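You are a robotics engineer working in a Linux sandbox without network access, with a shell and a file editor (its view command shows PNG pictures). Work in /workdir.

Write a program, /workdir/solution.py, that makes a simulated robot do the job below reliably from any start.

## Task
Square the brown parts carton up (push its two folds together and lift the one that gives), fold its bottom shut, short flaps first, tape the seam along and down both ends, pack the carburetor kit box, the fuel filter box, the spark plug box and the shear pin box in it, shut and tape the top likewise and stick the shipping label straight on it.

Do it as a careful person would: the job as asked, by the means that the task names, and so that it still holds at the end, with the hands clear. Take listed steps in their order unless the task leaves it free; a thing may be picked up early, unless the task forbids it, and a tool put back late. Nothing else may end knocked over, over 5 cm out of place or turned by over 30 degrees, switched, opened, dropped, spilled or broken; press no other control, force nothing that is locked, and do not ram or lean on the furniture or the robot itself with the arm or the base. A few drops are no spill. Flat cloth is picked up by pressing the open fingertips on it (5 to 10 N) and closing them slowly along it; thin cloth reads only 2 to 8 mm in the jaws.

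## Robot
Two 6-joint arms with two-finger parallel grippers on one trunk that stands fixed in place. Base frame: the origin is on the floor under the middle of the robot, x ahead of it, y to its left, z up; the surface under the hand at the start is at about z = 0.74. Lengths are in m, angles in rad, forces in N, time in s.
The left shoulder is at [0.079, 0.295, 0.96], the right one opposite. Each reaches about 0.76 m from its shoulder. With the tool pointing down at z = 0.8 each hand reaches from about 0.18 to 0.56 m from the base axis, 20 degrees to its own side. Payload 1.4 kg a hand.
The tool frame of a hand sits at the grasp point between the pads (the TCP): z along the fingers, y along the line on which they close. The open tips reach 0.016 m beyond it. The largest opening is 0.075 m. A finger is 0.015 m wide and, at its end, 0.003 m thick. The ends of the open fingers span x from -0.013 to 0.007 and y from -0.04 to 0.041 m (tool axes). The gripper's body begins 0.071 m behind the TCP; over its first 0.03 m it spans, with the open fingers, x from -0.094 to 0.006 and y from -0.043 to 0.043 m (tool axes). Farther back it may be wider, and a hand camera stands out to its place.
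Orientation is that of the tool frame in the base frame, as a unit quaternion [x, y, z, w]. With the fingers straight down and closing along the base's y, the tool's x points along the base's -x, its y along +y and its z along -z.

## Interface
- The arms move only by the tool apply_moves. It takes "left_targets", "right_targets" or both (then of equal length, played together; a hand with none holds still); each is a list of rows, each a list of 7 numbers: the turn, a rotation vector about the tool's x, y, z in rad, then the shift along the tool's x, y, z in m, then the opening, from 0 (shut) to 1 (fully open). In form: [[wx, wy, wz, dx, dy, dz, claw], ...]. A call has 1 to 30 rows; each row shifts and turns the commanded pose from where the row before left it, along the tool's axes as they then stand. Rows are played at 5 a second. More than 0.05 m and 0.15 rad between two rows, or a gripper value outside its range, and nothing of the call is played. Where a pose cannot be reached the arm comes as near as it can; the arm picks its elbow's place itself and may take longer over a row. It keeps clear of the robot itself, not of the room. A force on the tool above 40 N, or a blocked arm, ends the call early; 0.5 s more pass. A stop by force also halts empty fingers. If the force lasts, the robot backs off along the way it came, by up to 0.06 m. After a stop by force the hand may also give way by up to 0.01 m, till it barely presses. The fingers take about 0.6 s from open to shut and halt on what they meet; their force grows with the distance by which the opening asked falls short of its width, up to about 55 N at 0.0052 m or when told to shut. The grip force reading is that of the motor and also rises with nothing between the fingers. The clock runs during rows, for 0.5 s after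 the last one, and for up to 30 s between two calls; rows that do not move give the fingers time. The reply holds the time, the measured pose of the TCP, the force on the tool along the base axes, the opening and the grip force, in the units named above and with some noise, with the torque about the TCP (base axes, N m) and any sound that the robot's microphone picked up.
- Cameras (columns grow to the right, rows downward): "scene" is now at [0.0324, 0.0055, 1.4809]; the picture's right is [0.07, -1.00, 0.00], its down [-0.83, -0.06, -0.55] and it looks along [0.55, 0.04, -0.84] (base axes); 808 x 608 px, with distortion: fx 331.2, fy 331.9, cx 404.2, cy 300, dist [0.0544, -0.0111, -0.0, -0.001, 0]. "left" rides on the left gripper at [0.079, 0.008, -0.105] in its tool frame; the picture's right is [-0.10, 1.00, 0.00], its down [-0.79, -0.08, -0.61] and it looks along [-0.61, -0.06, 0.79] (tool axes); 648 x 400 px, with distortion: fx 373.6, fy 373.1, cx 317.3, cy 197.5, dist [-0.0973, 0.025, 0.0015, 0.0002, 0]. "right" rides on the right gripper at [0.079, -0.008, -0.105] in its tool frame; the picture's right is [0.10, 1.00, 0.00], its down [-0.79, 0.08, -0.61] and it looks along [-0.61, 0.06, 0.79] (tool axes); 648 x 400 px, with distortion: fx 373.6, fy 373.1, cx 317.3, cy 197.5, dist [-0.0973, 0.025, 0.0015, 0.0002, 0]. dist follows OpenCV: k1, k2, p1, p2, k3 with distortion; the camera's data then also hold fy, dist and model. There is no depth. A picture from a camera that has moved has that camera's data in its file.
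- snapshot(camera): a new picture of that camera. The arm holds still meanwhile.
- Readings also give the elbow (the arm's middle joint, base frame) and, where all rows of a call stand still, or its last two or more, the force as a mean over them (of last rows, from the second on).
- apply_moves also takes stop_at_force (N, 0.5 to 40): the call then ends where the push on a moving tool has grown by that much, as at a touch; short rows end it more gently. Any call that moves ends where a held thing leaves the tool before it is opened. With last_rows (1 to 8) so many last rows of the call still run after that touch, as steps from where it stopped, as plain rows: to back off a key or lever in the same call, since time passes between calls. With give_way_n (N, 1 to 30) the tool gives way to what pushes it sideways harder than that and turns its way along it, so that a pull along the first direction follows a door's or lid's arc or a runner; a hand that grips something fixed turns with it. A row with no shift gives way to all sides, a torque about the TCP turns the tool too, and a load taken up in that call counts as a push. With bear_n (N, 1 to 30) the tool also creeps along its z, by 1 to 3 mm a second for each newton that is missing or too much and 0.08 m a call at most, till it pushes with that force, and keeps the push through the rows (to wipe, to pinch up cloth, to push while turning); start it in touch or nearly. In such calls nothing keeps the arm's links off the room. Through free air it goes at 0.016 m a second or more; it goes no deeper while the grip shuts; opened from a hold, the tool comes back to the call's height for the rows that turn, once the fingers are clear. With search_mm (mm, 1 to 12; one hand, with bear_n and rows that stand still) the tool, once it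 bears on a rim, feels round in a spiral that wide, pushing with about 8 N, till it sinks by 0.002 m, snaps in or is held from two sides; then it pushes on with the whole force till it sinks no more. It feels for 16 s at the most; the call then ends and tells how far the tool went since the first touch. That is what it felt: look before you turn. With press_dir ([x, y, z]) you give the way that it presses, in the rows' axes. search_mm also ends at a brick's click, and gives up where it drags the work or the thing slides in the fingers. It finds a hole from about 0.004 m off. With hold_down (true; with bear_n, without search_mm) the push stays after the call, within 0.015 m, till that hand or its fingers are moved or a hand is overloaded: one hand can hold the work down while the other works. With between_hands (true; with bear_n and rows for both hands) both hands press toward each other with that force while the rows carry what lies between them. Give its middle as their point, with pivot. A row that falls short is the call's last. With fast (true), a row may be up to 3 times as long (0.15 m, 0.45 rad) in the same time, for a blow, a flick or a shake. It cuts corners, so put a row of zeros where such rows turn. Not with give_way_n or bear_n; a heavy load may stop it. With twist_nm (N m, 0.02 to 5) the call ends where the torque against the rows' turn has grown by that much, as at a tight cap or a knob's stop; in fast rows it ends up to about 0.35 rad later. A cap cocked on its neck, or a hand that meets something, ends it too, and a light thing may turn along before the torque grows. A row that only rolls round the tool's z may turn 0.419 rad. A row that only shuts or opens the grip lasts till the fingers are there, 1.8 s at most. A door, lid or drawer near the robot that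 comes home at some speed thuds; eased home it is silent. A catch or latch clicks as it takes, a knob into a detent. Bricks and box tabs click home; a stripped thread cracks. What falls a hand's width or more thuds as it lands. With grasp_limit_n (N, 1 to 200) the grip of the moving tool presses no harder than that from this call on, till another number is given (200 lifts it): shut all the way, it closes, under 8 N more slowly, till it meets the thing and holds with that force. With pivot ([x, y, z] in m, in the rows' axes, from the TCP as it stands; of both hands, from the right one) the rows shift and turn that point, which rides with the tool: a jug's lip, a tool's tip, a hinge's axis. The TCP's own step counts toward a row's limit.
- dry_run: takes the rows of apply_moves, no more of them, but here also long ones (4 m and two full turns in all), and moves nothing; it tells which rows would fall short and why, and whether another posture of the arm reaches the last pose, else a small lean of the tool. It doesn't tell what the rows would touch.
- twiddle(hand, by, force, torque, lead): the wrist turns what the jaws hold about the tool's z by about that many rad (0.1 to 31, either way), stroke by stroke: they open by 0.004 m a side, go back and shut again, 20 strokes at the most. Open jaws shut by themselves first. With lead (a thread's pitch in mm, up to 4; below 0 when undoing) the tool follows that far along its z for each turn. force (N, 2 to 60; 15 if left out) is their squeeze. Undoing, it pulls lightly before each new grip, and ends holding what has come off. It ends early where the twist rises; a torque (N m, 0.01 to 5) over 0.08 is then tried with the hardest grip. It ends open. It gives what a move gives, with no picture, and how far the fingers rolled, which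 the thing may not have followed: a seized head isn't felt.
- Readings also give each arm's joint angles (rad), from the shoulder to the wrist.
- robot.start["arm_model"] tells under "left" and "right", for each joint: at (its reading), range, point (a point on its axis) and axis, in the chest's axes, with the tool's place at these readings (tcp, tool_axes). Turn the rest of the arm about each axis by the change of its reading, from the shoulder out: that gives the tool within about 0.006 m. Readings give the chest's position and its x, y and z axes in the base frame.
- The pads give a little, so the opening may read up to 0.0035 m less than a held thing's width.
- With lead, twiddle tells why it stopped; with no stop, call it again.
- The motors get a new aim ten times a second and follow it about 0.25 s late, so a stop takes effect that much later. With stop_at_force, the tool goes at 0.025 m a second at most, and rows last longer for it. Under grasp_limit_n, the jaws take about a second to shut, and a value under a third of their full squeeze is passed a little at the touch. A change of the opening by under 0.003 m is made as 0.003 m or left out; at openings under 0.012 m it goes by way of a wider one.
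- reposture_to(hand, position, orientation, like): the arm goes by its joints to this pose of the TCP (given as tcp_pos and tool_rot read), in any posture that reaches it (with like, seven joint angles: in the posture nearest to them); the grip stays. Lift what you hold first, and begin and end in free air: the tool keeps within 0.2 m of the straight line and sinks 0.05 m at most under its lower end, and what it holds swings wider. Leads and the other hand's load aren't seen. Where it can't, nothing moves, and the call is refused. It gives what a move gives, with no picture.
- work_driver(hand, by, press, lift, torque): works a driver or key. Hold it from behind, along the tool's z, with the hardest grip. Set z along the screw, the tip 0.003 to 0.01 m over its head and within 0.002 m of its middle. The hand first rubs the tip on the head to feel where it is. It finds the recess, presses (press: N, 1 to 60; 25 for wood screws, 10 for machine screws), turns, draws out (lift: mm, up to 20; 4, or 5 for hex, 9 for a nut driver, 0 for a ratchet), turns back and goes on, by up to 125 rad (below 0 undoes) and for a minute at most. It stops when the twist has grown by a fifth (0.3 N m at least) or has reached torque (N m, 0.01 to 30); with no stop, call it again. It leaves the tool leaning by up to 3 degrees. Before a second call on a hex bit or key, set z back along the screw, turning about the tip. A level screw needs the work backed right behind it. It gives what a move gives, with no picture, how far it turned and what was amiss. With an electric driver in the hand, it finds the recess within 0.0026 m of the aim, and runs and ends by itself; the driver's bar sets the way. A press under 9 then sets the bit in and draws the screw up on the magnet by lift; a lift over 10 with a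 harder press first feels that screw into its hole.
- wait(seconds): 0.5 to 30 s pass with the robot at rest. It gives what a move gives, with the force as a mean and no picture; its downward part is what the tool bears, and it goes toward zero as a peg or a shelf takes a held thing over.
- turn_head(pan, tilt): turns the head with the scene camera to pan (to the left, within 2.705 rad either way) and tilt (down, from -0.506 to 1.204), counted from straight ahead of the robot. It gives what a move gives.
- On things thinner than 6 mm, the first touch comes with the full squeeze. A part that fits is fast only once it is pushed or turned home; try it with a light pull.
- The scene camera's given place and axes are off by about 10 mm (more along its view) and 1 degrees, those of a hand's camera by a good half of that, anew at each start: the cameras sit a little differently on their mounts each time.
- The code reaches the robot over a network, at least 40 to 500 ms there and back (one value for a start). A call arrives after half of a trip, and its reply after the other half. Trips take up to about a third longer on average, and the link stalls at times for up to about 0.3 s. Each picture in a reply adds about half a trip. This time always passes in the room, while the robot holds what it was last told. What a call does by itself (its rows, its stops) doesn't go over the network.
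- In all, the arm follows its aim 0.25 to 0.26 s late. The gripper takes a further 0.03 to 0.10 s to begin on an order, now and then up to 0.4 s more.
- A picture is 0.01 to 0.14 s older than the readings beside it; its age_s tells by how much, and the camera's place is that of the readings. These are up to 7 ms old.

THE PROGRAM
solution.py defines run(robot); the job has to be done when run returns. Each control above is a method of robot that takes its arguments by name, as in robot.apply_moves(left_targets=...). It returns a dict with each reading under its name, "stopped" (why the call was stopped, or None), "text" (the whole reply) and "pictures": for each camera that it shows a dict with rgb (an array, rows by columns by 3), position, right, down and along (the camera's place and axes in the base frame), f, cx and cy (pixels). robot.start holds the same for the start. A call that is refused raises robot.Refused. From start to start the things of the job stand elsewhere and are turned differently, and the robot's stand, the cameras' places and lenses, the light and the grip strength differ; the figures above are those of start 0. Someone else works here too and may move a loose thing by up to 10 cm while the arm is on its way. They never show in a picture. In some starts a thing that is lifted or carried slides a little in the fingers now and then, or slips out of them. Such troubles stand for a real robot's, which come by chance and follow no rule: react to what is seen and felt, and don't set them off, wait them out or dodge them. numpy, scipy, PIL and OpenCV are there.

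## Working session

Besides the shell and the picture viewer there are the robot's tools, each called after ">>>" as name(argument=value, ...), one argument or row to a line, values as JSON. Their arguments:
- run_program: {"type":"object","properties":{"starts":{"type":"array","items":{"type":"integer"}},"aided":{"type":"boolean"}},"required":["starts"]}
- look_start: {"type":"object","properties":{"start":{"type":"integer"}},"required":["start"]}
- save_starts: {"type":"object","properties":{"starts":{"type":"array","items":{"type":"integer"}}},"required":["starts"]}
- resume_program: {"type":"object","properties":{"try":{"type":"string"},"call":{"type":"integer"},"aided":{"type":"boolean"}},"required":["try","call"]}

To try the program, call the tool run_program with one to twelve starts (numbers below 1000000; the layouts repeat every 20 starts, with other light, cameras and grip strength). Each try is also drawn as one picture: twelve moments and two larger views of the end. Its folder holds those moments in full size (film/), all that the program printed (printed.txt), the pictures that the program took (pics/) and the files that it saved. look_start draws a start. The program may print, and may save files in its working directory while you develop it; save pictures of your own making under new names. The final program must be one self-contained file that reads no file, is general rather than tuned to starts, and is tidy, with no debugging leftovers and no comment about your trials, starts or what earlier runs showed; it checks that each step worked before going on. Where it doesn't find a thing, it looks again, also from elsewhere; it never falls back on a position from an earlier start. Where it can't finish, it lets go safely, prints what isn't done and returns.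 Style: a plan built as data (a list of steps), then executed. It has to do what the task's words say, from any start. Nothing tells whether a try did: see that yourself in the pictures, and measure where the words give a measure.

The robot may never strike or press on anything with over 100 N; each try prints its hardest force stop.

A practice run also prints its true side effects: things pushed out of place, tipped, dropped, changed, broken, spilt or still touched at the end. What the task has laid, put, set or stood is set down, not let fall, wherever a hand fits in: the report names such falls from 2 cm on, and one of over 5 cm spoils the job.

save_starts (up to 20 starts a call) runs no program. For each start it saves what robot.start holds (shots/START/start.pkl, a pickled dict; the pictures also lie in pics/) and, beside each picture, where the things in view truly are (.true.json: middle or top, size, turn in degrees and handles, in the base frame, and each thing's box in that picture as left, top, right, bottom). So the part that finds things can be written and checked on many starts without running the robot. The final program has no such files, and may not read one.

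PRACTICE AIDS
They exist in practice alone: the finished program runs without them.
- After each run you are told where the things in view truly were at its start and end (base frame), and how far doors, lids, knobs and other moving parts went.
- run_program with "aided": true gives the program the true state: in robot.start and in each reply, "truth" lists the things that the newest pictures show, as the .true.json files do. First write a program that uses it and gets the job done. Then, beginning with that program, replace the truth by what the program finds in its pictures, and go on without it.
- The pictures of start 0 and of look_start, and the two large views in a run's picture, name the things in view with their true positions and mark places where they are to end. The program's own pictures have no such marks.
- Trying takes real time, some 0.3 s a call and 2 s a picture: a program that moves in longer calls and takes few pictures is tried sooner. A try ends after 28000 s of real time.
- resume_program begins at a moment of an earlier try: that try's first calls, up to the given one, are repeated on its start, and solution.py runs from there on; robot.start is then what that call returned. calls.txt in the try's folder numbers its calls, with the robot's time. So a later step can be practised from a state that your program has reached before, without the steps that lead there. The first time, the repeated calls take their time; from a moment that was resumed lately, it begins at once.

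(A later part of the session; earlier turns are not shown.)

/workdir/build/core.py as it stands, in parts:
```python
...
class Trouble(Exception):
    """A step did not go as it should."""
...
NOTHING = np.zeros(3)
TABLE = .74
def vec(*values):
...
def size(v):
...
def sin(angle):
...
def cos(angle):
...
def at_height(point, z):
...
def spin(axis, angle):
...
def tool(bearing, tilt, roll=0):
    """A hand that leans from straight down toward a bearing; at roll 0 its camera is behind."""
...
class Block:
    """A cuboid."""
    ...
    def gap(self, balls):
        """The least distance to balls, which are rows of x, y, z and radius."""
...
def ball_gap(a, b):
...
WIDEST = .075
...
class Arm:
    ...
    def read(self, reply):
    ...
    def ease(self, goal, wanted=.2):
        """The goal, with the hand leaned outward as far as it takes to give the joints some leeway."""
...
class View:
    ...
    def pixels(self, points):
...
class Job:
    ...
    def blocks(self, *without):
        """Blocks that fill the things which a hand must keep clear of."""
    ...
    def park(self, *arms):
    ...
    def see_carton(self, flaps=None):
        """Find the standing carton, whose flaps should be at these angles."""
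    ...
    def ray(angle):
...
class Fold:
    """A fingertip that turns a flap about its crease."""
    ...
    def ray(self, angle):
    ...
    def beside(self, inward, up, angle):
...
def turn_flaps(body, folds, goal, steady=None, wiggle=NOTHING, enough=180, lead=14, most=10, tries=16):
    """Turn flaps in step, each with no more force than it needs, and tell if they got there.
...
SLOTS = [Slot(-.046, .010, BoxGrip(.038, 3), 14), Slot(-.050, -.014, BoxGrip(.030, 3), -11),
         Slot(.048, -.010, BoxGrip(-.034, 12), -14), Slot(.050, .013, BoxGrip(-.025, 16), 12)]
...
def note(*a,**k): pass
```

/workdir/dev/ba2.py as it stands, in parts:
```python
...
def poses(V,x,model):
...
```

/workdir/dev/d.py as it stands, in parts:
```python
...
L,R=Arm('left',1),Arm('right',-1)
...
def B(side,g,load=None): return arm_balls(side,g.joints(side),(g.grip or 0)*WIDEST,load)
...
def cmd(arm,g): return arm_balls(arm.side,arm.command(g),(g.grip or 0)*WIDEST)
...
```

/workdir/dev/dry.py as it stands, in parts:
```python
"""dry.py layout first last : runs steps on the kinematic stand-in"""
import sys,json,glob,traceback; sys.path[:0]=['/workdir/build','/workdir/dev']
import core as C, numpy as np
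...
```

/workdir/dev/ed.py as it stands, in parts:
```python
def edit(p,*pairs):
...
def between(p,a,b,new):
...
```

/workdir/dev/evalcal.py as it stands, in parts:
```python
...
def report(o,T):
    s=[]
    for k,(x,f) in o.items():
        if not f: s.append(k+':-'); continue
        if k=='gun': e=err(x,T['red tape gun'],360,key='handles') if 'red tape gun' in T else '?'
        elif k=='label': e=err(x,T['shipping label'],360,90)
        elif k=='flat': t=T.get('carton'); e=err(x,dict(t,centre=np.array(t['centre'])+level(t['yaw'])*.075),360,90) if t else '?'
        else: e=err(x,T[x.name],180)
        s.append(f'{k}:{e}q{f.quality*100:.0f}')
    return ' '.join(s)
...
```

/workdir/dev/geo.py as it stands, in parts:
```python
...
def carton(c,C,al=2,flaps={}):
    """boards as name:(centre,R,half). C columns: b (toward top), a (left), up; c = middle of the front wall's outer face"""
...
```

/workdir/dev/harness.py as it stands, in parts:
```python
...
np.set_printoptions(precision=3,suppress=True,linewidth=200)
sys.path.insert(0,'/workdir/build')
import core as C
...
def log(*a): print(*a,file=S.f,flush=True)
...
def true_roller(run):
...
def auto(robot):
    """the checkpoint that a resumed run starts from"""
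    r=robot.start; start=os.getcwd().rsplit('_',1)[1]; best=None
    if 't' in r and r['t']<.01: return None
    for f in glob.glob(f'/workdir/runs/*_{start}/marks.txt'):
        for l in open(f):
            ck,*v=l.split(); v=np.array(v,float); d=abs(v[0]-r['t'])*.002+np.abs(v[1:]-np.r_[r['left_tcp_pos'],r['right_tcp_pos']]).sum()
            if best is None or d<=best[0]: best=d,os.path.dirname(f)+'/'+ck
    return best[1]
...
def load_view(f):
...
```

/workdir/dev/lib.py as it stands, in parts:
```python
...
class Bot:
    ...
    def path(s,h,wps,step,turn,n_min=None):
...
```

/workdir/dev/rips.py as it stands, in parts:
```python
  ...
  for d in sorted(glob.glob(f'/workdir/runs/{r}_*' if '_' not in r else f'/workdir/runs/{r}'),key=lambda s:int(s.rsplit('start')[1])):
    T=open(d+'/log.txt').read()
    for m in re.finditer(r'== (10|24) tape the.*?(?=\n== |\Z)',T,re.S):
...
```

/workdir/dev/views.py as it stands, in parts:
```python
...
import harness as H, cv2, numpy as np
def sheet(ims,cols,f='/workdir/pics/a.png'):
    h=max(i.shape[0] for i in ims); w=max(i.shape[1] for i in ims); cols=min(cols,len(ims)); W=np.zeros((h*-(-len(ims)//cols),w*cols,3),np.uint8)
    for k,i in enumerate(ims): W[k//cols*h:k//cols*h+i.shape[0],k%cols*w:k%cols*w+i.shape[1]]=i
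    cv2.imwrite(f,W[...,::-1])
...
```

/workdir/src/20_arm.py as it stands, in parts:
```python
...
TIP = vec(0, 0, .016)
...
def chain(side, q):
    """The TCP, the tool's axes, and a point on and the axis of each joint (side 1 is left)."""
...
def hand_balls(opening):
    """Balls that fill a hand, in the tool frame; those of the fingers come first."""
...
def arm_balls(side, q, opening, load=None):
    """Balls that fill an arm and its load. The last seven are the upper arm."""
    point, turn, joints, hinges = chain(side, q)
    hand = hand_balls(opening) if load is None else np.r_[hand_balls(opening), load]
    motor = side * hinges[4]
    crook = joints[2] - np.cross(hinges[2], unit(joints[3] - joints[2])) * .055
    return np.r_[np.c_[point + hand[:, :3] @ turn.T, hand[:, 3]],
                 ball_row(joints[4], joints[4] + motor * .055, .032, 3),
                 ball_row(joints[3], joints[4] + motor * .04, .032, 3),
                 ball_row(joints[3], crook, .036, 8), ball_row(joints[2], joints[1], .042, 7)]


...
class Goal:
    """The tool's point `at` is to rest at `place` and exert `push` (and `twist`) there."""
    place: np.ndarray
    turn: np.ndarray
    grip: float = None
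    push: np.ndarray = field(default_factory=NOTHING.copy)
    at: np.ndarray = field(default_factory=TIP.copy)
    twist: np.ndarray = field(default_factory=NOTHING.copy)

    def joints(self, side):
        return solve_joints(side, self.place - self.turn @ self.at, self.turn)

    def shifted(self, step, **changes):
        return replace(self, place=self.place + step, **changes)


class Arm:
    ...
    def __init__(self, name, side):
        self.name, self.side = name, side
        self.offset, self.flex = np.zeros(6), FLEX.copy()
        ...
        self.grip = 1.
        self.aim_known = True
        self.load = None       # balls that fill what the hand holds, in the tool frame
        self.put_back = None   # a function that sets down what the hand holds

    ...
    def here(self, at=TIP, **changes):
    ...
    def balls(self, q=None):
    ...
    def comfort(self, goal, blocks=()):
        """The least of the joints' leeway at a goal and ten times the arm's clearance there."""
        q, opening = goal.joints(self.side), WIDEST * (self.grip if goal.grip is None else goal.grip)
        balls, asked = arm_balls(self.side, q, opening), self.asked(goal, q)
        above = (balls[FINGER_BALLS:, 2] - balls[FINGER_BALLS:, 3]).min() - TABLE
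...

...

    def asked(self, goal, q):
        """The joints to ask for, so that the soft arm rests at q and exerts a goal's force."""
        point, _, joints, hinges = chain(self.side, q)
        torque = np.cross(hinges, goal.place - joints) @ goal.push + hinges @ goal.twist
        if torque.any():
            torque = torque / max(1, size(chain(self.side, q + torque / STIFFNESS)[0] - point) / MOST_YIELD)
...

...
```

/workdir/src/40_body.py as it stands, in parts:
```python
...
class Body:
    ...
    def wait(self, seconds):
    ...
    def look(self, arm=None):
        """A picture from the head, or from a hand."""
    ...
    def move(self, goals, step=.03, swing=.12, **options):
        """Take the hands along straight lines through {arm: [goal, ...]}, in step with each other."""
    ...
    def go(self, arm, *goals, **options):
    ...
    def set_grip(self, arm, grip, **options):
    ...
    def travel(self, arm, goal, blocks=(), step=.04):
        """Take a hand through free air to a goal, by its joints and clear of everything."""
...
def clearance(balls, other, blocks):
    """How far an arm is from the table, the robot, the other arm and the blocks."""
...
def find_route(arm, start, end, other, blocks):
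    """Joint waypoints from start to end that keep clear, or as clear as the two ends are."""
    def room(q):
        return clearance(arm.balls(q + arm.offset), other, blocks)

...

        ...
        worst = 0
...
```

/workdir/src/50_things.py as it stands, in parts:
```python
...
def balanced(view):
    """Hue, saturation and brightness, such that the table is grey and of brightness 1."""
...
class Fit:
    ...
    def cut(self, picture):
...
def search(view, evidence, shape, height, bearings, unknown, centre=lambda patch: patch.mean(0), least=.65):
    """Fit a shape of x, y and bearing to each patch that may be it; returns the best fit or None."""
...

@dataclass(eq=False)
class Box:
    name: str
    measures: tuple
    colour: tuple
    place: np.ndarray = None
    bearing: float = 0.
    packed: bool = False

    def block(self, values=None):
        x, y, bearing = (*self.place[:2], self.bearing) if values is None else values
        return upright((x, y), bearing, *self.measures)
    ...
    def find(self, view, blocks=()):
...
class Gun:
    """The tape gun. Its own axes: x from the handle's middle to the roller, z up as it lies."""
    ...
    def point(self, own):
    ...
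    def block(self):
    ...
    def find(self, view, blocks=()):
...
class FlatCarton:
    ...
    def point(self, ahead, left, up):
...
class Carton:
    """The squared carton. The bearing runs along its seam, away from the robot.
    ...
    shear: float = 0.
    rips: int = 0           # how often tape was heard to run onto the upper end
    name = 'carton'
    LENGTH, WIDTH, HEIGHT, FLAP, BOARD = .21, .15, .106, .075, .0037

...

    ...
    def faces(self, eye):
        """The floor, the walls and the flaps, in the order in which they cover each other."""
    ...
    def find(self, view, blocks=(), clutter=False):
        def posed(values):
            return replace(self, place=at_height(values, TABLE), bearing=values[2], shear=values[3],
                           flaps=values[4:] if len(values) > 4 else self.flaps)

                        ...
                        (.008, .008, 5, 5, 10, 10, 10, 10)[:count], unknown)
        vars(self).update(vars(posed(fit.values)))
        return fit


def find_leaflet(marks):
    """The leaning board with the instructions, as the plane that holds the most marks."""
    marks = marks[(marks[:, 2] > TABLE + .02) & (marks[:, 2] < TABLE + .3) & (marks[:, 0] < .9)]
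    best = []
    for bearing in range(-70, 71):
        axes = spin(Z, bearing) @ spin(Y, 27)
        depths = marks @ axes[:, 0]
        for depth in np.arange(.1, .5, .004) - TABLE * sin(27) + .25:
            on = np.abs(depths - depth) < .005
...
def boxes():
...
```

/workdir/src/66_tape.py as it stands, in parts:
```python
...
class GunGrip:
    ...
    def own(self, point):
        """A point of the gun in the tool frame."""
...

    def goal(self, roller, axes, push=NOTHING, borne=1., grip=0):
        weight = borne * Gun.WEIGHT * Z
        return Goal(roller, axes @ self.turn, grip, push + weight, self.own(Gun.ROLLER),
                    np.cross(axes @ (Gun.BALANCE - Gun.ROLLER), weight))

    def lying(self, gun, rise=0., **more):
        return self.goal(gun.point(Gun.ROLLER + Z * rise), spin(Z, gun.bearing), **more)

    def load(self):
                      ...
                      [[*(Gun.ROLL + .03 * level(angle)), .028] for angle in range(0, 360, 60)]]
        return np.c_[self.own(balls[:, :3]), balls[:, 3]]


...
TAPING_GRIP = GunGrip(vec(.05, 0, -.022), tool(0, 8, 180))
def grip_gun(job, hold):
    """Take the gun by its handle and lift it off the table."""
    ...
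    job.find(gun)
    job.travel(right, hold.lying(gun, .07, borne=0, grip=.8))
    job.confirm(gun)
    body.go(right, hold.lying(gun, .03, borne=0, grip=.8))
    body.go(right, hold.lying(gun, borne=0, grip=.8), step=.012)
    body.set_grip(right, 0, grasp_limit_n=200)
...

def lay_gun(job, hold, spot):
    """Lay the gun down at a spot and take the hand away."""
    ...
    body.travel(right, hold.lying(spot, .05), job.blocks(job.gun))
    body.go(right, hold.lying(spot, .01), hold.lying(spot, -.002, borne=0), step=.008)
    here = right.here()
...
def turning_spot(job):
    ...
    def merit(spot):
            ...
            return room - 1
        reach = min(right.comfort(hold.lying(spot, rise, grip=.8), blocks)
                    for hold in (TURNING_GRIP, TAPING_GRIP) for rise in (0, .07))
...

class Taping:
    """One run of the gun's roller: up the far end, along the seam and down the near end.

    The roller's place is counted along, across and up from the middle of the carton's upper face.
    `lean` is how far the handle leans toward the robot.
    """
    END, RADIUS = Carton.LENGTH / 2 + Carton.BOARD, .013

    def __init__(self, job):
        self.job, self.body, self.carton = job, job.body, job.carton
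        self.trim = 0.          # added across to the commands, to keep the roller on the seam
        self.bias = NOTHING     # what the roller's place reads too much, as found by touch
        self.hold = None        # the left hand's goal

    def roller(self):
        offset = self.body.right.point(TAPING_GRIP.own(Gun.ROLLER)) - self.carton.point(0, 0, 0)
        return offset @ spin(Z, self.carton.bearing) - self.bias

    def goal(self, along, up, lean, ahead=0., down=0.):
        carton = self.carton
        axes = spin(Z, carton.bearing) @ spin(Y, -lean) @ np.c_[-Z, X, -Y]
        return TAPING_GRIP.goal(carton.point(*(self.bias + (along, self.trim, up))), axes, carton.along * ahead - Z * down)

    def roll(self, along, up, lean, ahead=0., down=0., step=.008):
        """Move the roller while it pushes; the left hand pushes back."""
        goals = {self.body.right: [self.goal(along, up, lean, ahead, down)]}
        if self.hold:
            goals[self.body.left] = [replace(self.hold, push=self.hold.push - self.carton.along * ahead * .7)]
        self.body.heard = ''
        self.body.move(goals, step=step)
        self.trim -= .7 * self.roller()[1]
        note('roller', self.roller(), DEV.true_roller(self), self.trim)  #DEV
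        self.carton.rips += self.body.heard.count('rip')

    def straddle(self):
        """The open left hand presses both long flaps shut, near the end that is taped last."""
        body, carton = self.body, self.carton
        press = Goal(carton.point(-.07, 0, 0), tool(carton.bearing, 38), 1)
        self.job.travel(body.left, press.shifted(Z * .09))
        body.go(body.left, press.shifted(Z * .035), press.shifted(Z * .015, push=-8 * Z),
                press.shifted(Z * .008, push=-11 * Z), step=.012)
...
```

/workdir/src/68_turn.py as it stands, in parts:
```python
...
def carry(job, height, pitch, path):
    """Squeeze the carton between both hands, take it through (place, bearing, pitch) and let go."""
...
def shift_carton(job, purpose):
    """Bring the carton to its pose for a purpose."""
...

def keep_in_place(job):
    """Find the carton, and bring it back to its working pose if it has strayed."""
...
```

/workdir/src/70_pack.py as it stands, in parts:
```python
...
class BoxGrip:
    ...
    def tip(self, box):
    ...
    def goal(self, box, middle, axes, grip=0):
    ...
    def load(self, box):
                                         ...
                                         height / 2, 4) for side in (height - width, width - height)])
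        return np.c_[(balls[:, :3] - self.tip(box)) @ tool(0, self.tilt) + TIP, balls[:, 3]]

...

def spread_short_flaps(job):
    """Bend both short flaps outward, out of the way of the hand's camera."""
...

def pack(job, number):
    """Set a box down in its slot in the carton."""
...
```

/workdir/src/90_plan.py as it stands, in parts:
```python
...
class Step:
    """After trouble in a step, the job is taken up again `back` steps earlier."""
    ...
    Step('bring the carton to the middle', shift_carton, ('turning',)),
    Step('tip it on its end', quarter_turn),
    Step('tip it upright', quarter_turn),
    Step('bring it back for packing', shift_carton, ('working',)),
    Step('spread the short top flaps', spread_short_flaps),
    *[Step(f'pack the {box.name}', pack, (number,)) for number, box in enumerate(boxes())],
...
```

```bash
cd /workdir; cat > /tmp/st4.py <<'E'
import sys,glob,re,os,pickle; sys.path[:0]=['/workdir/build','/workdir/dev']
import harness; from core import *
ims=[]
for d in ('081_start4','081_start13'):
    d='/workdir/runs/'+d; T=open(d+'/log.txt').read()
    m=re.search(r'== 14 .*?\(call (\d+).*?\n#(\d+) look',T)
    job=pickle.load(open(f'{d}/ck14_{m.group(1)}.pkl','rb'))[0]; v=harness.load_view(f'{d}/v{m.group(2)}_scene.pkl')
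    for q in (1,2):
        c=replace(job.carton,quarters=q,place=vec(.42,0,TABLE),bearing=0,flaps=np.zeros(4)); f=c.find(v,[job.gun.block()],job.clutter)
        print(q,c.place,c.flaps,job.carton.place,v.all['carton']['centre'])
        im=cv2.resize(v.rgb,None,fx=2.5,fy=2.5,interpolation=cv2.INTER_CUBIC)
        for face in c.faces(v.place): cv2.polylines(im,[(v.pixels(face)*2.5).astype(np.int32)],True,(0,255,0),1)
        p=(v.pixels([vec(.4,0,.85)])[0]*2.5).astype(int); ims.append(im[p[1]-250:p[1]+200,p[0]-150:p[0]+150])
cv2.imwrite('/workdir/pics/a.png',np.hstack(ims)[...,::-1])
E
dev/py /tmp/st4.py
```

```text
1 [ 0.412 -0.001  0.74 ] [0. 0. 0. 0.] [ 0.412 -0.001  0.74 ] [0.418, 0.079, 0.849]
2 [0.399 0.    0.74 ] [ 8.603 14.117  0.706 -3.267] [ 0.412 -0.001  0.74 ] [0.418, 0.079, 0.849]
1 [0.414 0.048 0.74 ] [0. 0. 0. 0.] [0.414 0.047 0.74 ] [0.423, 0.121, 0.849]
2 [0.404 0.051 0.74 ] [ 6.214 10.846  1.137 -3.858] [0.414 0.047 0.74 ] [0.423, 0.121, 0.849]
```

View /workdir/pics/a.png

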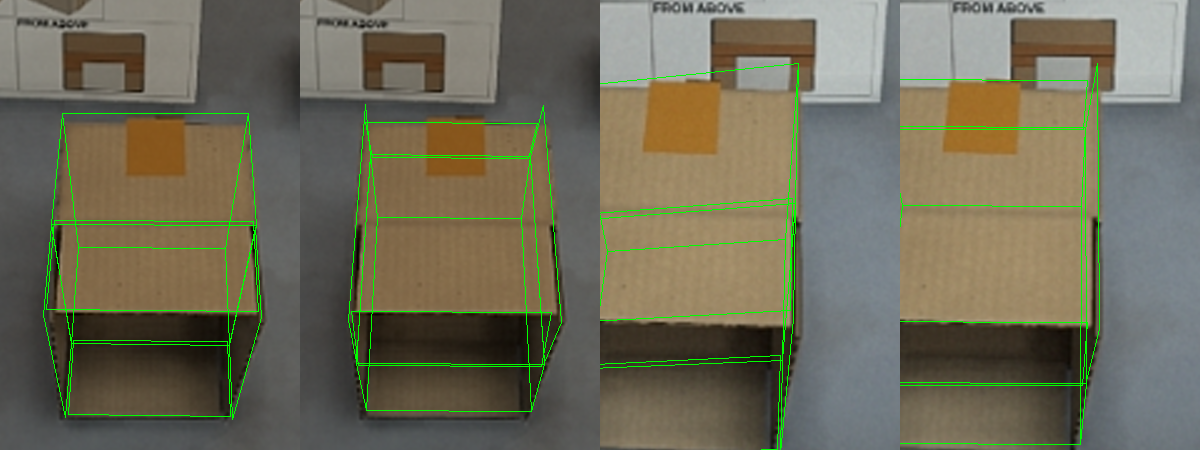

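```bash
cd /workdir; cat > /tmp/st3.py <<'E'
import sys,glob,re,os,pickle; sys.path[:0]=['/workdir/build','/workdir/dev']
import harness; from core import *
def stripe(view,c,al):
    seam=[at_height(c.place+c.along*a,TABLE+.183) for a in al]
    s=cv2.blur(balanced(view)[...,1],(3,3))
    on,l,r=(s[tuple(view.pixels(seam+c.across*a).round().astype(int).T[::-1])] for a in (0,.05,-.05))
    return (on-np.maximum(l,r))
for d in sorted(glob.glob('/workdir/runs/081_*'))+sorted(glob.glob('/workdir/runs/079_*')):
    T=open(d+'/log.txt').read(); out=[]
    for k in (14,15):
        m=re.search(r'== %d .*?\(call (\d+).*?\n#(\d+) look'%k,T)
        if not m: continue
        job=pickle.load(open(f'{d}/ck{k}_{m.group(1)}.pkl','rb'))[0]; v=harness.load_view(f'{d}/v{m.group(2)}_scene.pkl')
        c=replace(job.carton,quarters=2,place=vec(.42,0,TABLE),bearing=0,flaps=np.zeros(4)); f=c.find(v,[job.gun.block()],job.clutter)
        out.append(f'q{f.quality*100:.0f} '+' '.join(f'{x*100:3.0f}' for x in stripe(v,c,(-.06,-.03,0,.03,.05,.06,.07,.08,.09,.1,.11))))
    if out: print(d[-11:],' | '.join(out))
E
time dev/py /tmp/st3.py
```

```text
081_start11 q100  -0  -0  -1  23  33  33  34  35  -7 -30  -3 | q100  -2  -7   1  -2  -2  -2  -2  -0  -1 -17   0
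081_start13 q95  -1  -0  -1  27  35  34  34  39  22  -3  -4 | q96  -1  -4  -4  -5  -2  -2   0  -2   0  -6  -3
081_start16 q98  32  32  33  33  33  33  34  34  36  11 -43 | q99  32  33  33  34  34  35  34  35  35  24  -2
081_start18 q98  -2  -1  -1  -1   7  33  35  36  51  10  -1 | q99   0  -4  -5  -4  -5  -4  -2  -1  -0 -10   0
081_start19 q98  -1  -1  -1   9  34  34  34  35  52   4  -3 | q99   1  -7  -2  -2  -3  -4  -2  -0  -1  -6  -5
/081_start4 q97  -0   0  -0  17  35  36  35  38  54  -0   1 | q99  -4  -3  -8  -4  -3  -4  -3  -1  -0   1   2
/081_start8 q98  -1  -1  -1   6  36  36  36  36  40  11  -3 | q99  -3  -6  -4  -3  -4  -2  -1  -0   1  -5  -1
/081_start9 q95  -1  -1  -0  -1  11  34  34  35  44  10 -20 | q96   1  -2  -2   1  -1  -0  -1  -1   1  -4  -1
079_start12 q100  -0   0  -1  28  33  33  34  39  34 -48 -38 | q97  -5  -9  -5  -4  -1  -2  -1  -1  -9 -47 -38
/079_start2 q95  -1  -1  -1  -1   1  30  34  35  42   7  -3 | q96  -3  -5  -4  -3  -2  -2  -1  -0  -1  -5  -3
/079_start3 q99  -0  -0  -1  -0  10  33  33  35  21  -4  -9 | q100  -4  -5  -2  -3  -3  -2  -1   0   0  16  10
/079_start5 q98  -1  -1  -1   0  33  33  34  34  41  25  -0 | q99  -0   0  -4  -1  -3  -3  -2  -1  -0   3   0
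real	0m18.728s
user	0m18.683s
sys	0m0.191s
```

```bash
cd /workdir; cat > /tmp/pk.py <<'E'
from d import *
def flap(c,k,ang,wall=False):
    s=(-1,1,1,-1)[k]; out=(c.along if k<2 else c.across)*s; side=np.cross(Z,out); half=(.107,.077)[k>=2]; w=(.075,.105)[k>=2]
    cr=c.point(0,0,-.008 if k<2 else -.004)+out*half; ray=Z*cos(ang)-out*sin(ang)
    return Block(cr+ray*.0375,np.c_[ray,side,np.cross(ray,side)],vec(.0375,w,.002))
c=Carton(vec(.41,-.04,TABLE),-32,np.zeros(4),2)
for box,slot in zip(boxes(),SLOTS):
    hold=slot.hold; _,width,height=box.measures; side=math.copysign(1,slot.across)
    def held(rise,grip=0):
        free=np.clip((rise-.045)/.05,0,1); axes=spin(Z,c.bearing)@spin(X,slot.lean*(1-free))
        edge=c.point(slot.along*(1-.2*free),slot.across*(1-free)-side*width/2*free,0)
        return L.ease(hold.goal(box,at_height(edge,TABLE+2*Carton.BOARD+rise)+axes@vec(0,side*width,height)/2,axes,(width+.008)/WIDEST),.1)
    bs=[B(1,held(r)) for r in (.19,.16,.13,.1,.075,.055,.04,.025,.01,0)]
    print(box.name[:5],'near',[round(1e3*min(flap(c,0,a).gap(b) for b in bs)) for a in (0,-15,-25,-35)],'far',[round(1e3*min(flap(c,1,a).gap(b) for b in bs)) for a in (5,0,-10,-20,-30)],'long',[round(1e3*min(flap(c,k,0).gap(b) for b in bs)) for k in (2,3)])
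E
dev/py /tmp/pk.py
```

```text
carbu near [-17, -3, 6, 15] far [6, 9, 19, 24, 24] long [3, 20]
fuel  near [-13, -12, -2, 9] far [23, 26, 36, 36, 36] long [27, 7]
spark near [-14, -6, -1, 3] far [10, 14, 15, 15, 15] long [20, 5]
shear near [-11, -4, 0, 3] far [4, 10, 10, 10, 10] long [5, 23]
```

```bash
cd /workdir; dev/py <<'E'
from ed import *
# --- loads
edit('src/20_arm.py',
("hand = hand_balls(opening) if load is None else np.r_[hand_balls(opening), load]","hand = np.r_[hand_balls(opening), load.balls] if load else hand_balls(opening)"),
('''@dataclass
class Goal:
    """The tool's point `at` is to rest at `place` and exert `push` (and `twist`) there."""''','''@dataclass
class Load:
    """What a hand holds, in the tool frame: balls that fill it, its weight and where that acts."""
    balls: np.ndarray
    weight: float = 0.
    balance: np.ndarray = field(default_factory=TIP.copy)


@dataclass
class Goal:
    """The tool's point `at` is to rest at `place` and exert `push` there, bearing its load or not."""'''),
("    twist: np.ndarray = field(default_factory=NOTHING.copy)\n","    bearing_load: bool = True\n"),
("        self.load = None       # balls that fill what the hand holds, in the tool frame\n","        self.load = None\n"),
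("self.asked(goal, q)","self.asked(q, goal)"),
('''    def asked(self, goal, q):
        """The joints to ask for, so that the soft arm rests at q and exerts a goal's force."""
        point, _, joints, hinges = chain(self.side, q)
        torque = np.cross(hinges, goal.place - joints) @ goal.push + hinges @ goal.twist
''','''    def asked(self, q, goal=None):
        """The joints to ask for, so that the soft arm rests at q with its load and exerts a goal's force."""
        point, turn, joints, hinges = chain(self.side, q)
        torque = np.cross(hinges, goal.place - joints) @ goal.push if goal else np.zeros(6)
        if self.load and (not goal or goal.bearing_load):
            torque += np.cross(hinges, point + turn @ self.load.balance - joints) @ Z * self.load.weight
'''))
edit('src/40_body.py',("return clearance(arm.balls(q + arm.offset), other, blocks)","return clearance(arm.balls(2 * q - arm.asked(q)), other, blocks)"),
('''    """Joint waypoints from start to end that keep clear, or as clear as the two ends are."""''','''    """Joints to ask for, from start to end, so that the arm keeps clear, or as clear as at the two ends."""'''))
edit('src/70_pack.py',("return np.c_[(balls[:, :3] - self.tip(box)) @ tool(0, self.tilt) + TIP, balls[:, 3]]","return Load(np.c_[(balls[:, :3] - self.tip(box)) @ tool(0, self.tilt) + TIP, balls[:, 3]])"))
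edit('src/66_tape.py',
('''    def goal(self, roller, axes, push=NOTHING, borne=1., grip=0):
        weight = borne * Gun.WEIGHT * Z
        return Goal(roller, axes @ self.turn, grip, push + weight, self.own(Gun.ROLLER),
                    np.cross(axes @ (Gun.BALANCE - Gun.ROLLER), weight))

    def lying(self, gun, rise=0., **more):
        return self.goal(gun.point(Gun.ROLLER + Z * rise), spin(Z, gun.bearing), **more)
''','''    def goal(self, roller, axes, grip=0, **more):
        return Goal(roller, axes @ self.turn, grip, at=self.own(Gun.ROLLER), **more)

    def lying(self, gun, rise=0., grip=0, **more):
        return self.goal(gun.point(Gun.ROLLER + Z * rise), spin(Z, gun.bearing), grip, **more)
'''),
("        return np.c_[self.own(balls[:, :3]), balls[:, 3]]","        return Load(np.c_[self.own(balls[:, :3]), balls[:, 3]], Gun.WEIGHT, self.own(Gun.BALANCE))"),
("hold.lying(gun, .07, borne=0, grip=.8)","hold.lying(gun, .07, .8)"),("hold.lying(gun, .03, borne=0, grip=.8)","hold.lying(gun, .03, .8)"),
("hold.lying(gun, borne=0, grip=.8)","hold.lying(gun, 0, .8)"),("hold.lying(spot, -.002, borne=0)","hold.lying(spot, -.002, bearing_load=False)"),
("hold.lying(spot, rise, grip=.8)","hold.lying(spot, rise, .8)"))
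between('src/66_tape.py','class Taping:',None,'''class Taping:
    """One run of the gun's roller: up the far end, along the seam and down the near end.

    The roller's place is counted along, across and up from the middle of the carton's upper face.
    `lean` is how far the handle leans toward the robot. Tape is heard to rip off the roll wherever
    it takes, and to snap where it is cut.
    """
    END, RADIUS = Carton.LENGTH / 2 + Carton.BOARD, .013
    WALL, DEPTH = END + RADIUS, -.053

    def __init__(self, job):
        self.job, self.body, self.carton = job, job.body, job.carton
        self.bias = vec(0, -.007, -.011)    # what the roller's place reads too much; the gun settles in the grip
        self.trim = NOTHING                 # added to the commands, to make up for the joints' friction
        self.hold = None                    # the left hand's goal
        self.rips = self.snaps = 0

    def roller(self):
        offset = self.body.right.point(TAPING_GRIP.own(Gun.ROLLER)) - self.carton.point(0, 0, 0)
        return offset @ spin(Z, self.carton.bearing) - self.bias

    def touching(self, axis, value):
        """The roller touches the carton, so along this axis its place is known."""
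        self.bias = self.bias + axis * (self.roller() @ axis - value)

    def goal(self, along, up, lean, ahead=0., down=0.):
        carton = self.carton
        return TAPING_GRIP.goal(carton.point(*(self.bias + self.trim + (along, 0, up))),
                                spin(Z, carton.bearing) @ spin(Y, -lean) @ np.c_[-Z, X, -Y],
                                push=carton.along * ahead - Z * down)

    def roll(self, along, up, lean, ahead=0., down=0., step=.008):
        """Move the roller while it pushes; the left hand pushes back."""
        free = vec(0, 1, down == 0)
        self.trim = self.trim * free
        goals = {self.body.right: [self.goal(along, up, lean, ahead, down)]}
        if self.hold:
            goals[self.body.left] = [replace(self.hold, push=self.hold.push - self.carton.along * ahead * .7)]
        self.body.heard = ''
        self.body.move(goals, step=step)
        self.trim = (self.trim + (vec(0, 0, up) - self.roller()) * free * (0, .7, .5)).clip(-.02, .02)
        self.rips += self.body.heard.count('rip')
        self.snaps += self.body.heard.count('snap')
        note('roller', self.roller(), DEV.true_roller(self), self.trim[1:])  #DEV

    def straddle(self):
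        """The open left hand presses both long flaps shut, near the end that is taped last."""
        body, carton = self.body, self.carton
        press = Goal(carton.point(-.07, 0, 0), tool(carton.bearing, 38), 1)
        self.job.travel(body.left, press.shifted(Z * .09))
        body.go(body.left, press.shifted(Z * .035), press.shifted(Z * .015, push=-8 * Z),
                press.shifted(Z * .008, push=-11 * Z), step=.012)
        self.hold = replace(press, push=-12 * Z, grip=.4)
        body.go(body.left, *[replace(self.hold, grip=grip) for grip in (.9, .8, .7, .6, .5, .4, .4)], step=.012)
        note('straddle', (body.left.point() - press.place) @ spin(Z, carton.bearing))  #DEV

    def start(self):
        """Bring the roller against the far end, and press till the tape takes there."""
        self.body.travel(self.body.right, self.goal(self.WALL + .035, .05, 5), self.job.blocks(self.job.gun))
        self.roll(self.WALL + .03, self.DEPTH + .008, 2, step=.02)
        for along in np.arange(self.WALL + .005, self.WALL - .07, -.012):
            self.roll(along, self.DEPTH, 2)
            if self.roller()[0] - along > .016:
                break
        else:
            raise Trouble('the roller does not meet the far end of the carton')
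        for force in (7, 7, 7.5, 8, 8.5):
            self.touching(X, self.WALL)
            self.roll(self.WALL, self.DEPTH, 2, -force)
            if self.rips:
                return force
            self.bias = self.bias - Y * .003
        raise Trouble('the tape does not take on the far end')

    def far_end(self, force):
        self.touching(X, self.WALL)
        up = self.DEPTH
        while self.roller()[0] > self.WALL - .014:
            up += .01 if up < -.02 else .005
            if up > .045:
                raise Trouble('the roller does not get over the far edge of the carton')
            push = np.interp(self.roller()[2], (-.013, -.005), (force, 3))
            self.roll(self.WALL, up, np.interp(up, (-.03, .03), (2, 10)), -push)
        if self.rips < 2:
            raise Trouble('the tape does not run up the far end')
        self.roll(min(self.roller()[0], .095), self.RADIUS, 12, 0, 7)
        if abs(self.roller()[2] - self.RADIUS) > .018:
            raise Trouble('the roller is not on top of the carton')
        self.touching(Z, self.RADIUS)
        note('bias', self.bias)  #DEV

    def seam(self):
        body, carton = self.body, self.carton
        for along in (.07, .045, .02):
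            if along < self.roller()[0]:
                self.roll(along, self.RADIUS, 13, -1, 7)
        here, self.hold = body.left.here(), None
        body.go(body.left, here, *[here.shifted(spin(Z, carton.bearing) @ step) for step in (
            vec(-.02, 0, .015), vec(-.05, 0, .03), vec(-.06, .05, .05), vec(-.03, .18, .06))], step=.015)
        for along, lean in ((-.01, 14), (-.04, 18), (-.065, 28), (-.085, 40)):
            self.roll(along, self.RADIUS, lean, -1, 7)

    def near_edge(self):
        """The left hand braces the carton while the roller drops over its near edge."""
        body, carton = self.body, self.carton
        brace = Goal(carton.point(.06, 0, 0), tool(-95, 57), 1)
        body.go(body.left, body.left.ease(brace.shifted(carton.across * .08 + Z * .07)), brace.shifted(Z * .025))
        self.hold = replace(brace, push=-9 * Z)
        body.go(body.left, brace, self.hold, step=.012)
        self.roll(-.095, self.RADIUS, 48, 0, 6)
        self.touching(Z, self.RADIUS)
        along = self.roller()[0]
        while self.roller()[2] > self.RADIUS - .006 and along > -.17:
            along -= .005
            self.roll(along, self.RADIUS, 48, 0, np.interp(along, (-.118, -.106), (3.5, 6)))
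        for _ in range(4):
            self.roll(min(-self.WALL, self.roller()[0]), -.018, 48)
            if self.roller()[2] < -.013:
                return
        raise Trouble('the roller does not get down over the near edge of the carton')

    def near_end(self):
        """Roll down the near end, and bring the blade in to cut the tape."""
        body, rips = self.body, self.rips
        self.roll(-self.WALL, -.018, 48, 3)
        for up in (-.018, -.03, -.042, self.DEPTH):
            self.roll(-self.WALL, up, 48, 7)
        torn, depth = self.snaps, self.roller()[2]
        for lean in (40, 32, 24):
            if self.snaps == torn:
                self.roll(-self.WALL, self.DEPTH, lean, 5)
        self.roll(-self.WALL - .03, -.045, 30)
        here, self.hold = body.left.here(), None
        body.go(body.left, here, body.left.ease(here.shifted(self.carton.across * .06 + Z * .06)), step=.02)
        self.job.park(body.left)
        self.roll(-self.WALL - .035, .06, 22, step=.02)
        if torn or self.rips < rips + 2 or depth > -.035:
            raise Trouble('the tape does not run in one piece down the near end')


def take_gun(job):
    keep_in_place(job)
    grip_gun(job, TAPING_GRIP)


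def tape(job):
    run = Taping(job)
    run.straddle()
    job.body.look()  #DEV
    run.far_end(run.start())
    job.body.look()  #DEV
    run.seam()
    job.body.look()  #DEV
    run.near_edge()
    run.near_end()
    job.body.look()  #DEV


def put_gun(job):
    lay_gun(job, TAPING_GRIP, job.gun_spot)
    carton = job.see_carton([90] * 4)
    if not carton.shows_tape(job.view, np.linspace(-.085, .085, 10), carton.point(0, 0, -.003)[2]).all():
        raise Trouble('the tape does not run all along the seam')


''')
edit('src/50_things.py',("    rips: int = 0           # how often tape was heard to run onto the upper end\n",""),
("bearing=values[2], shear=values[3],\n                           flaps=values[4:] if len(values) > 4 else self.flaps)",
 "bearing=values[2],\n                           shear=values[3] * (self.quarters != 1), flaps=values[4:] if len(values) > 4 else self.flaps)"),
('''        vars(self).update(vars(posed(fit.values)))
        return fit
''','''        vars(self).update(vars(posed(fit.values)))
        return fit

    def shows_tape(self, view, alongs, z):
        """Whether the centre line is more colourful than the card beside it, at each of these places."""
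        spots = np.array([at_height(self.place + self.along * along, z) for along in alongs])
        saturation = cv2.blur(balanced(view)[..., 1], (3, 3))
        on, left, right = (saturation[tuple(view.pixels(spots + self.across * aside).round().astype(int).T[::-1])]
                           for aside in (0, .05, -.05))
        note('tape', (on - np.maximum(left, right)) / 10)  #DEV
        return on > np.maximum(left, right) + .15
'''))
between('src/68_turn.py','def keep_in_place',None,'''def keep_in_place(job, purpose='working', distance=.025, angles=(-4, 9)):
    """Find the carton, and bring it back to its pose if it has strayed."""
    (place, bearing), carton = job.poses[purpose], job.see_carton()
    if size(carton.place - place) > distance or not angles[0] < carton.bearing - bearing < angles[1]:
        shift_carton(job, purpose)
    return carton


def count_quarters(job):
    """See how far the carton has been tipped. Its outline hardly tells, but the tape on its upper face does."""
    carton = job.carton
    carton.quarters = 2
    middle, far = job.see_carton([0] * 4).shows_tape(job.view, (-.03, .075), TABLE + .183)
    carton.quarters, carton.flaps = (0, np.full(4, 90.)) if middle else (1 if far else 2, np.zeros(4))
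    return carton.quarters


def quarter_turn(job, quarters):
    """Tip the carton a quarter turn away from the robot, in the air."""
    if count_quarters(job) >= quarters:
        return
    (place, bearing), carton = job.poses['turning'], keep_in_place(job, 'turning', .045, (-12, 12))
    low, high, end = ((.865, .925, .849), (.86, .90, .80))[carton.quarters]
    path = [(at_height(carton.place, (low + high) / 2), carton.bearing, 68)]
    path += [(at_height(place, high), bearing, pitch) for pitch in (56, 37, 19, 0)]
    carry(job, low, 68, path + [(at_height(place, end), bearing, -17)])
    job.park()
    if count_quarters(job) < quarters:
        raise Trouble('the carton has swung back between the hands')


''')
edit('src/90_plan.py',("Step('tip it on its end', quarter_turn)","Step('tip it on its end', quarter_turn, (1,))"),("Step('tip it upright', quarter_turn)","Step('tip it upright', quarter_turn, (2,))"),
("Step('spread the short top flaps', spread_short_flaps)","Step('spread the near top flap', spread_near_flap)"))
between('src/70_pack.py','def spread_short_flaps','def pack(','''def spread_near_flap(job):
    """Bend the near flap outward, out of the way of the hand's camera. The right hand holds the far one."""
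    body, carton = job.body, keep_in_place(job)
    left, right = body.arms
    fold = Fold(left, carton.point(-.107, 0, -.008), -carton.along, {0: (carton.bearing, 20, 0)}, 1, .048)
    pinch = Goal(carton.point(.107, 0, .035), tool(carton.bearing + 90, 35), .8)
    job.travel(left, fold.beside(-.035, .11, 0))
    job.travel(right, pinch.shifted(Z * .08))
    body.move({left: [fold.beside(-.035, .045, 0)], right: [pinch]}, step=.015)
    body.set_grip(right, 0, grasp_limit_n=200)
    right.put_back = partial(body.release, right, pinch.grip)
    if not .0012 < right.opening < .009:
        raise Trouble('the far flap is not between the fingers')
    body.go(left, fold.goal(-5, 2 * fold.inward), step=.012)
    turn_flaps(body, [fold], 60, right.here(push=-3 * Z))
    body.wait(4)
    body.look()  #DEV
    body.move({left: [fold.goal(30), fold.beside(0, .06, 0), fold.beside(0, .11, 0)], right: [right.here()]}, step=.02)
    right.put_back()
    body.go(right, pinch.shifted(Z * .08), step=.02)
    job.park()
    if job.see_carton([-35, 0, 0, 0]).flaps[0] > -25:
        raise Trouble('the near flap does not stay out of the way')


''')
E
sed -n '/^def withdraw/,$p' src/90_plan.py | head -5; cat > /tmp/lf.py <<'E'
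from d import *
def flap(c,k,ang):
    s=(-1,1,1,-1)[k]; out=(c.along if k<2 else c.across)*s; side=np.cross(Z,out); half=(.107,.077)[k>=2]; w=(.075,.105)[k>=2]
    cr=c.point(0,0,-.008 if k<2 else -.004)+out*half; ray=Z*cos(ang)-out*sin(ang)
    return Block(cr+ray*.0375,np.c_[ray,side,np.cross(ray,side)],vec(.0375,w,.002))
cs=[Carton(vec(x,y,TABLE),b,np.zeros(4),2) for x,y,b in ((.41,-.04,-32),(.39,-.055,-36),(.43,-.02,-24),(.41,.02,-26))]
def ev(c,ha,hs,hb,ht,hg,ra,rb,rt,rr,rg):
    hold=Goal(c.point(ha,hs,-.006),tool(c.bearing+hb,ht),hg,-7*Z+6*-c.across)
    f=Fold(R,c.point(ra,-.079,-.004),c.across,{0:(c.bearing+rb,rt,rr)},rg,.053)
    gs=[f.goal(a,6*f.ray(a+90)) for a in (0,30,60,90)]+[f.goal(90,-8*Z)]
    lr=min(min(ball_gap(B(1,hold),B(-1,g)),ball_gap(cmd(L,hold),cmd(R,g))) for g in gs)
    return lr,L.comfort(hold),min(R.comfort(g) for g in gs),min(flap(c,3,a).gap(B(1,hold)) for a in range(0,91,10)),flap(c,2,2).gap(B(1,hold))
for args in itertools.product((-.078,),(.028,),(0,),(20,),(.2,),(-.03,-.05),(90,110),(45,),(0,90),(0,)):
    print(args[5:],(np.array([ev(c,*args) for c in cs]).min(0)*1e3).round())
for args in itertools.product((-.078,),(.024,.03),(0,-10),(12,20,28),(.2,),(-.05,),(90,),(45,),(0,),(0,)):
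    print(args[:5],(np.array([ev(c,*args) for c in cs]).min(0)*1e3).round())
E
python3 dev/build.py; dev/py /tmp/lf.py
```

```text
def withdraw(job, arm):
    """Stop pushing and lift a hand off the work."""
    if arm.load is not None and arm.opening < .01:
        arm.load = arm.put_back = None
    here = arm.here()
(-0.03, 90, 45, 0, 0) [-20. 896. 549.   9.   9.]
(-0.03, 90, 45, 90, 0) [ 13. 896. 501.   9.   9.]
(-0.03, 110, 45, 0, 0) [-16. 896. 704.   9.   9.]
(-0.03, 110, 45, 90, 0) [ 14. 896. 728.   9.   9.]
(-0.05, 90, 45, 0, 0) [-18. 896. 411.   9.   9.]
(-0.05, 90, 45, 90, 0) [  7. 896. 456.   9.   9.]
(-0.05, 110, 45, 0, 0) [-19. 896. 661.   9.   9.]
(-0.05, 110, 45, 90, 0) [  6. 896. 668.   9.   9.]
(-0.078, 0.024, 0, 12, 0.2) [-19. 720. 411.   5.  13.]
(-0.078, 0.024, 0, 20, 0.2) [-20. 884. 411.   5.  12.]
(-0.078, 0.024, 0, 28, 0.2) [-21. 659. 411.   5.  10.]
(-0.078, 0.024, -10, 12, 0.2) [-25. 728. 411.   5.  13.]
(-0.078, 0.024, -10, 20, 0.2) [-25. 947. 411.   5.  10.]
(-0.078, 0.024, -10, 28, 0.2) [-20. 732. 411.   6.   5.]
(-0.078, 0.03, 0, 12, 0.2) [-16. 724. 411.  11.   7.]
(-0.078, 0.03, 0, 20, 0.2) [-16. 903. 411.  11.   8.]
(-0.078, 0.03, 0, 28, 0.2) [-17. 677. 411.  11.   6.]
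(-0.078, 0.03, -10, 12, 0.2) [-22. 732. 411.  10.   8.]
(-0.078, 0.03, -10, 20, 0.2) [-21. 951. 411.  11.   6.]
(-0.078, 0.03, -10, 28, 0.2) [-16. 746. 411.  12.   2.]
```

```bash
cd /workdir; sed -i '/^for args/,$d' /tmp/lf.py; cat >> /tmp/lf.py <<'E'
res=[]
for args in itertools.product((-.078,),(.028,),(0,),(20,),(.2,),(-.04,),(75,90,110,125),(45,52,60),(-90,60,90,120),(0,)):
    e=(np.array([ev(c,*args) for c in cs]).min(0)*1e3).round(); res.append((min(e[0]*15,e[2]),args[5:],e))
for r in sorted(res,key=lambda r:-r[0])[:12]: print(r[1:])
E
dev/py /tmp/lf.py
```

```text
Traceback (most recent call last):
  File "/tmp/lf.py", line 15, in <module>
    e=(np.array([ev(c,*args) for c in cs]).min(0)*1e3).round(); res.append((min(e[0]*15,e[2]),args[5:],e))
                 ~~^^^^^^^^^
  File "/tmp/lf.py", line 11, in ev
    lr=min(min(ball_gap(B(1,hold),B(-1,g)),ball_gap(cmd(L,hold),cmd(R,g))) for g in gs)
  File "/tmp/lf.py", line 11, in <genexpr>
    lr=min(min(ball_gap(B(1,hold),B(-1,g)),ball_gap(cmd(L,hold),cmd(R,g))) for g in gs)
                                                                ~~~^^^^^
  File "/workdir/dev/d.py", line 18, in cmd
    def cmd(arm,g): return arm_balls(arm.side,arm.command(g),(g.grip or 0)*WIDEST)
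                                              ~~~~~~~~~~~^^^
  File "/workdir/build/core.py", line 345, in command
    raise Trouble(f'the {self.name} hand cannot reach there')
core.Trouble: the right hand cannot reach there
```

```bash
cd /workdir; python3 - <<'E'
s=open('/tmp/lf.py').read()
s=s.replace("    e=(np.array([ev(c,*args) for c in cs]).min(0)*1e3).round(); res","    try: e=(np.array([ev(c,*args) for c in cs]).min(0)*1e3).round()\n    except Trouble: continue\n    res")
open('/tmp/lf.py','w').write(s)
E
dev/py /tmp/lf.py; dev/lg 081_start13 22 22 190 | sed -n 2,32p
```

```text
((-0.04, 110, 60, 120, 0), array([ 20., 896., 451.,   9.,   9.]))
((-0.04, 125, 60, 120, 0), array([ 20., 896., 489.,   9.,   9.]))
((-0.04, 110, 60, 90, 0), array([ 18., 896., 513.,   9.,   9.]))
((-0.04, 125, 60, 90, 0), array([ 18., 896., 489.,   9.,   9.]))
((-0.04, 90, 52, 120, 0), array([ 17., 896., 274.,   9.,   9.]))
((-0.04, 110, 52, 120, 0), array([ 16., 896., 541.,   9.,   9.]))
((-0.04, 110, 60, 60, 0), array([ 16., 896., 391.,   9.,   9.]))
((-0.04, 125, 52, 120, 0), array([ 16., 896., 628.,   9.,   9.]))
((-0.04, 90, 60, 90, 0), array([ 18., 896., 236.,   9.,   9.]))
((-0.04, 110, 52, 90, 0), array([ 14., 896., 610.,   9.,   9.]))
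((-0.04, 125, 60, 60, 0), array([ 14., 896., 490.,   9.,   9.]))
((-0.04, 75, 52, 90, 0), array([ 13., 896., 251.,   9.,   9.]))
== 22 fold the long top flaps (call 533, t 1092)
#534 look scene >carton [397,-14] -34.4 818m [90.8,91.9,5.3,-2.6] 96 (err [-3,10] 2 true 81,87,0,0)
#535 L 445,93,971 e1,2,2 o18 | lbf90 lw87 bbf0 rbf0
#536 R 305,-123,938 e5,-1,-4 o75 | bbf90 lbf0
#537 L 442,81,890 e4,-2,9 o0 R 308,-117,871 e6,0,1 o75 | lbf90
#538 L 426,62,878 e2,0,-2 o0 R 320,-92,872 e0,0,-4 o75 >felt [-2.1] [49] ((5 -10)) [0,0,0]
#539 L 425,61,878 e22,14,-6 o0 R 328,-81,870 e-10,-6,-14 o75 | btf11 ftf2 lw88 >felt [13.9] [49] ((5 -6)) [-185,4,0]
#540 L 425,61,879 e21,12,-5 o0 R 334,-70,865 e-9,-4,-8 o75 | C[400,-23,795]y-36t90 btf24 ftf3 rtf88 >felt [29.2] [48] ((5 -1)) [-215,134,0] >felt [29.2] [48] ((5 -1)) [0,0,0]
#541 L 427,63,878 e20,13,-5 o0 R 341,-60,862 e-5,-1,1 o75 | C[402,-21,795]y-36t90 btf33 ftf4 ltf82 >felt [42.2] [53] ((5 3)) [15,132,0]
#542 L 433,68,879 e24,15,-4 o0 R 347,-52,860 e3,4,14 o75 | C[407,-16,795]y-37t90 btf36 >felt [50.1] [59] ((5 3)) [-240,60,0]
#543 L 432,67,879 e26,14,-3 o0 R 353,-45,852 e12,12,20 o75 | btf48 ftf6 ltf85 rtf89 >felt [60.3] [62] ((5 -3)) [-1246,-585,0]
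#544 L 432,67,879 e25,11,-1 o0 R 356,-40,845 e23,20,30 o75 | btf58 ltf86 >felt [68.4] [64] ((5 -12)) [-2.1,-1.2,0.0]
#545 L 432,67,879 e23,8,0 o0 R 359,-39,840 e33,26,38 o75 | btf65 ltf87 >felt [73.2] [65] ((5 -23)) [-3.0,-1.7,0.0]
#546 L 419,66,877 e15,7,-2 o0 R 353,-42,827 e31,25,32 o75 | C[399,-19,795]y-33t90 btf82 ftf5 ltf89 rtf90 >felt [85.6] [58] ((5 -25)) [-3.9,-2.2,0.0]
#547 look scene
#548 L 428,63,904 e3,0,-2 o0 R 353,-43,820 e35,29,36 o75 | C[398,-20,795]y-33t90 btf90 ltf90 ftf0 >felt [-1.9] [54] ((6 10)) [0,0,0]
#549 L 416,46,911 e22,14,-4 o0 R 351,-43,819 e11,16,20 o75 | ftf16 >felt [16.7] [65] ((6 14)) [-246,-371,0]
#550 L 407,33,907 e24,10,9 o0 R 352,-43,819 e13,18,22 o75 | ftf27 >felt [30.6] [67] ((6 7)) [-312,-780,0]
#551 L 401,24,899 e22,2,19 o0 R 352,-43,819 e20,21,26 o75 | ftf39 >felt [42.3] [68] ((6 -2)) [-423,-1113,0]
#552 L 395,15,890 e16,-9,26 o0 R 354,-44,820 e28,26,32 o75 | ftf51 >felt [53.5] [69] ((6 -12)) [-0.6,-1.4,0.0]
#553 L 393,13,879 e10,-16,31 o0 R 353,-44,820 e38,31,38 o75 | ftf62 >felt [63.5] [66] ((6 -23)) [-1.0,-1.7,0.0]
#554 L 393,13,869 e7,-19,32 o0 R 353,-44,820 e46,35,41 o75 | ftf71 >felt [71.8] [62] ((6 -25)) [-1.3,-1.9,0.0]
#555 L 392,11,858 e3,-21,30 o0 R 353,-44,820 e52,38,44 o75 | ftf82 >felt [82.3] [61] ((6 -25)) [-1.6,-2.2,0.0]
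#556 L 393,13,854 e0,-23,29 o0 R 354,-44,821 e58,41,47 o75 | ftf86 >felt [86.0] [59] ((6 -25)) [-1.9,-2.5,0.0]
#557 L 393,11,850 e10,-21,30 o0 R 354,-44,820 e35,28,36 o75 | ftf90
#559 look scene
#560 L 419,53,952 e1,-1,-6 o0 R 327,-80,924 e0,1,-8 o75 | btf53 ftf53 ltf89 rtf89 fbf0
#561 L 266,497,1032 e6,-3,2 o75
#562 R 262,-496,1026 e2,4,-4 o75
#563 look scene >carton [393,-13] -31.6 558m [92.1,91.4,56.1,49.9] 94 (err [-6,7] 1 true 89,89,53,53)
TROUBLE 29 Trouble('the label is not in the fingers')
```

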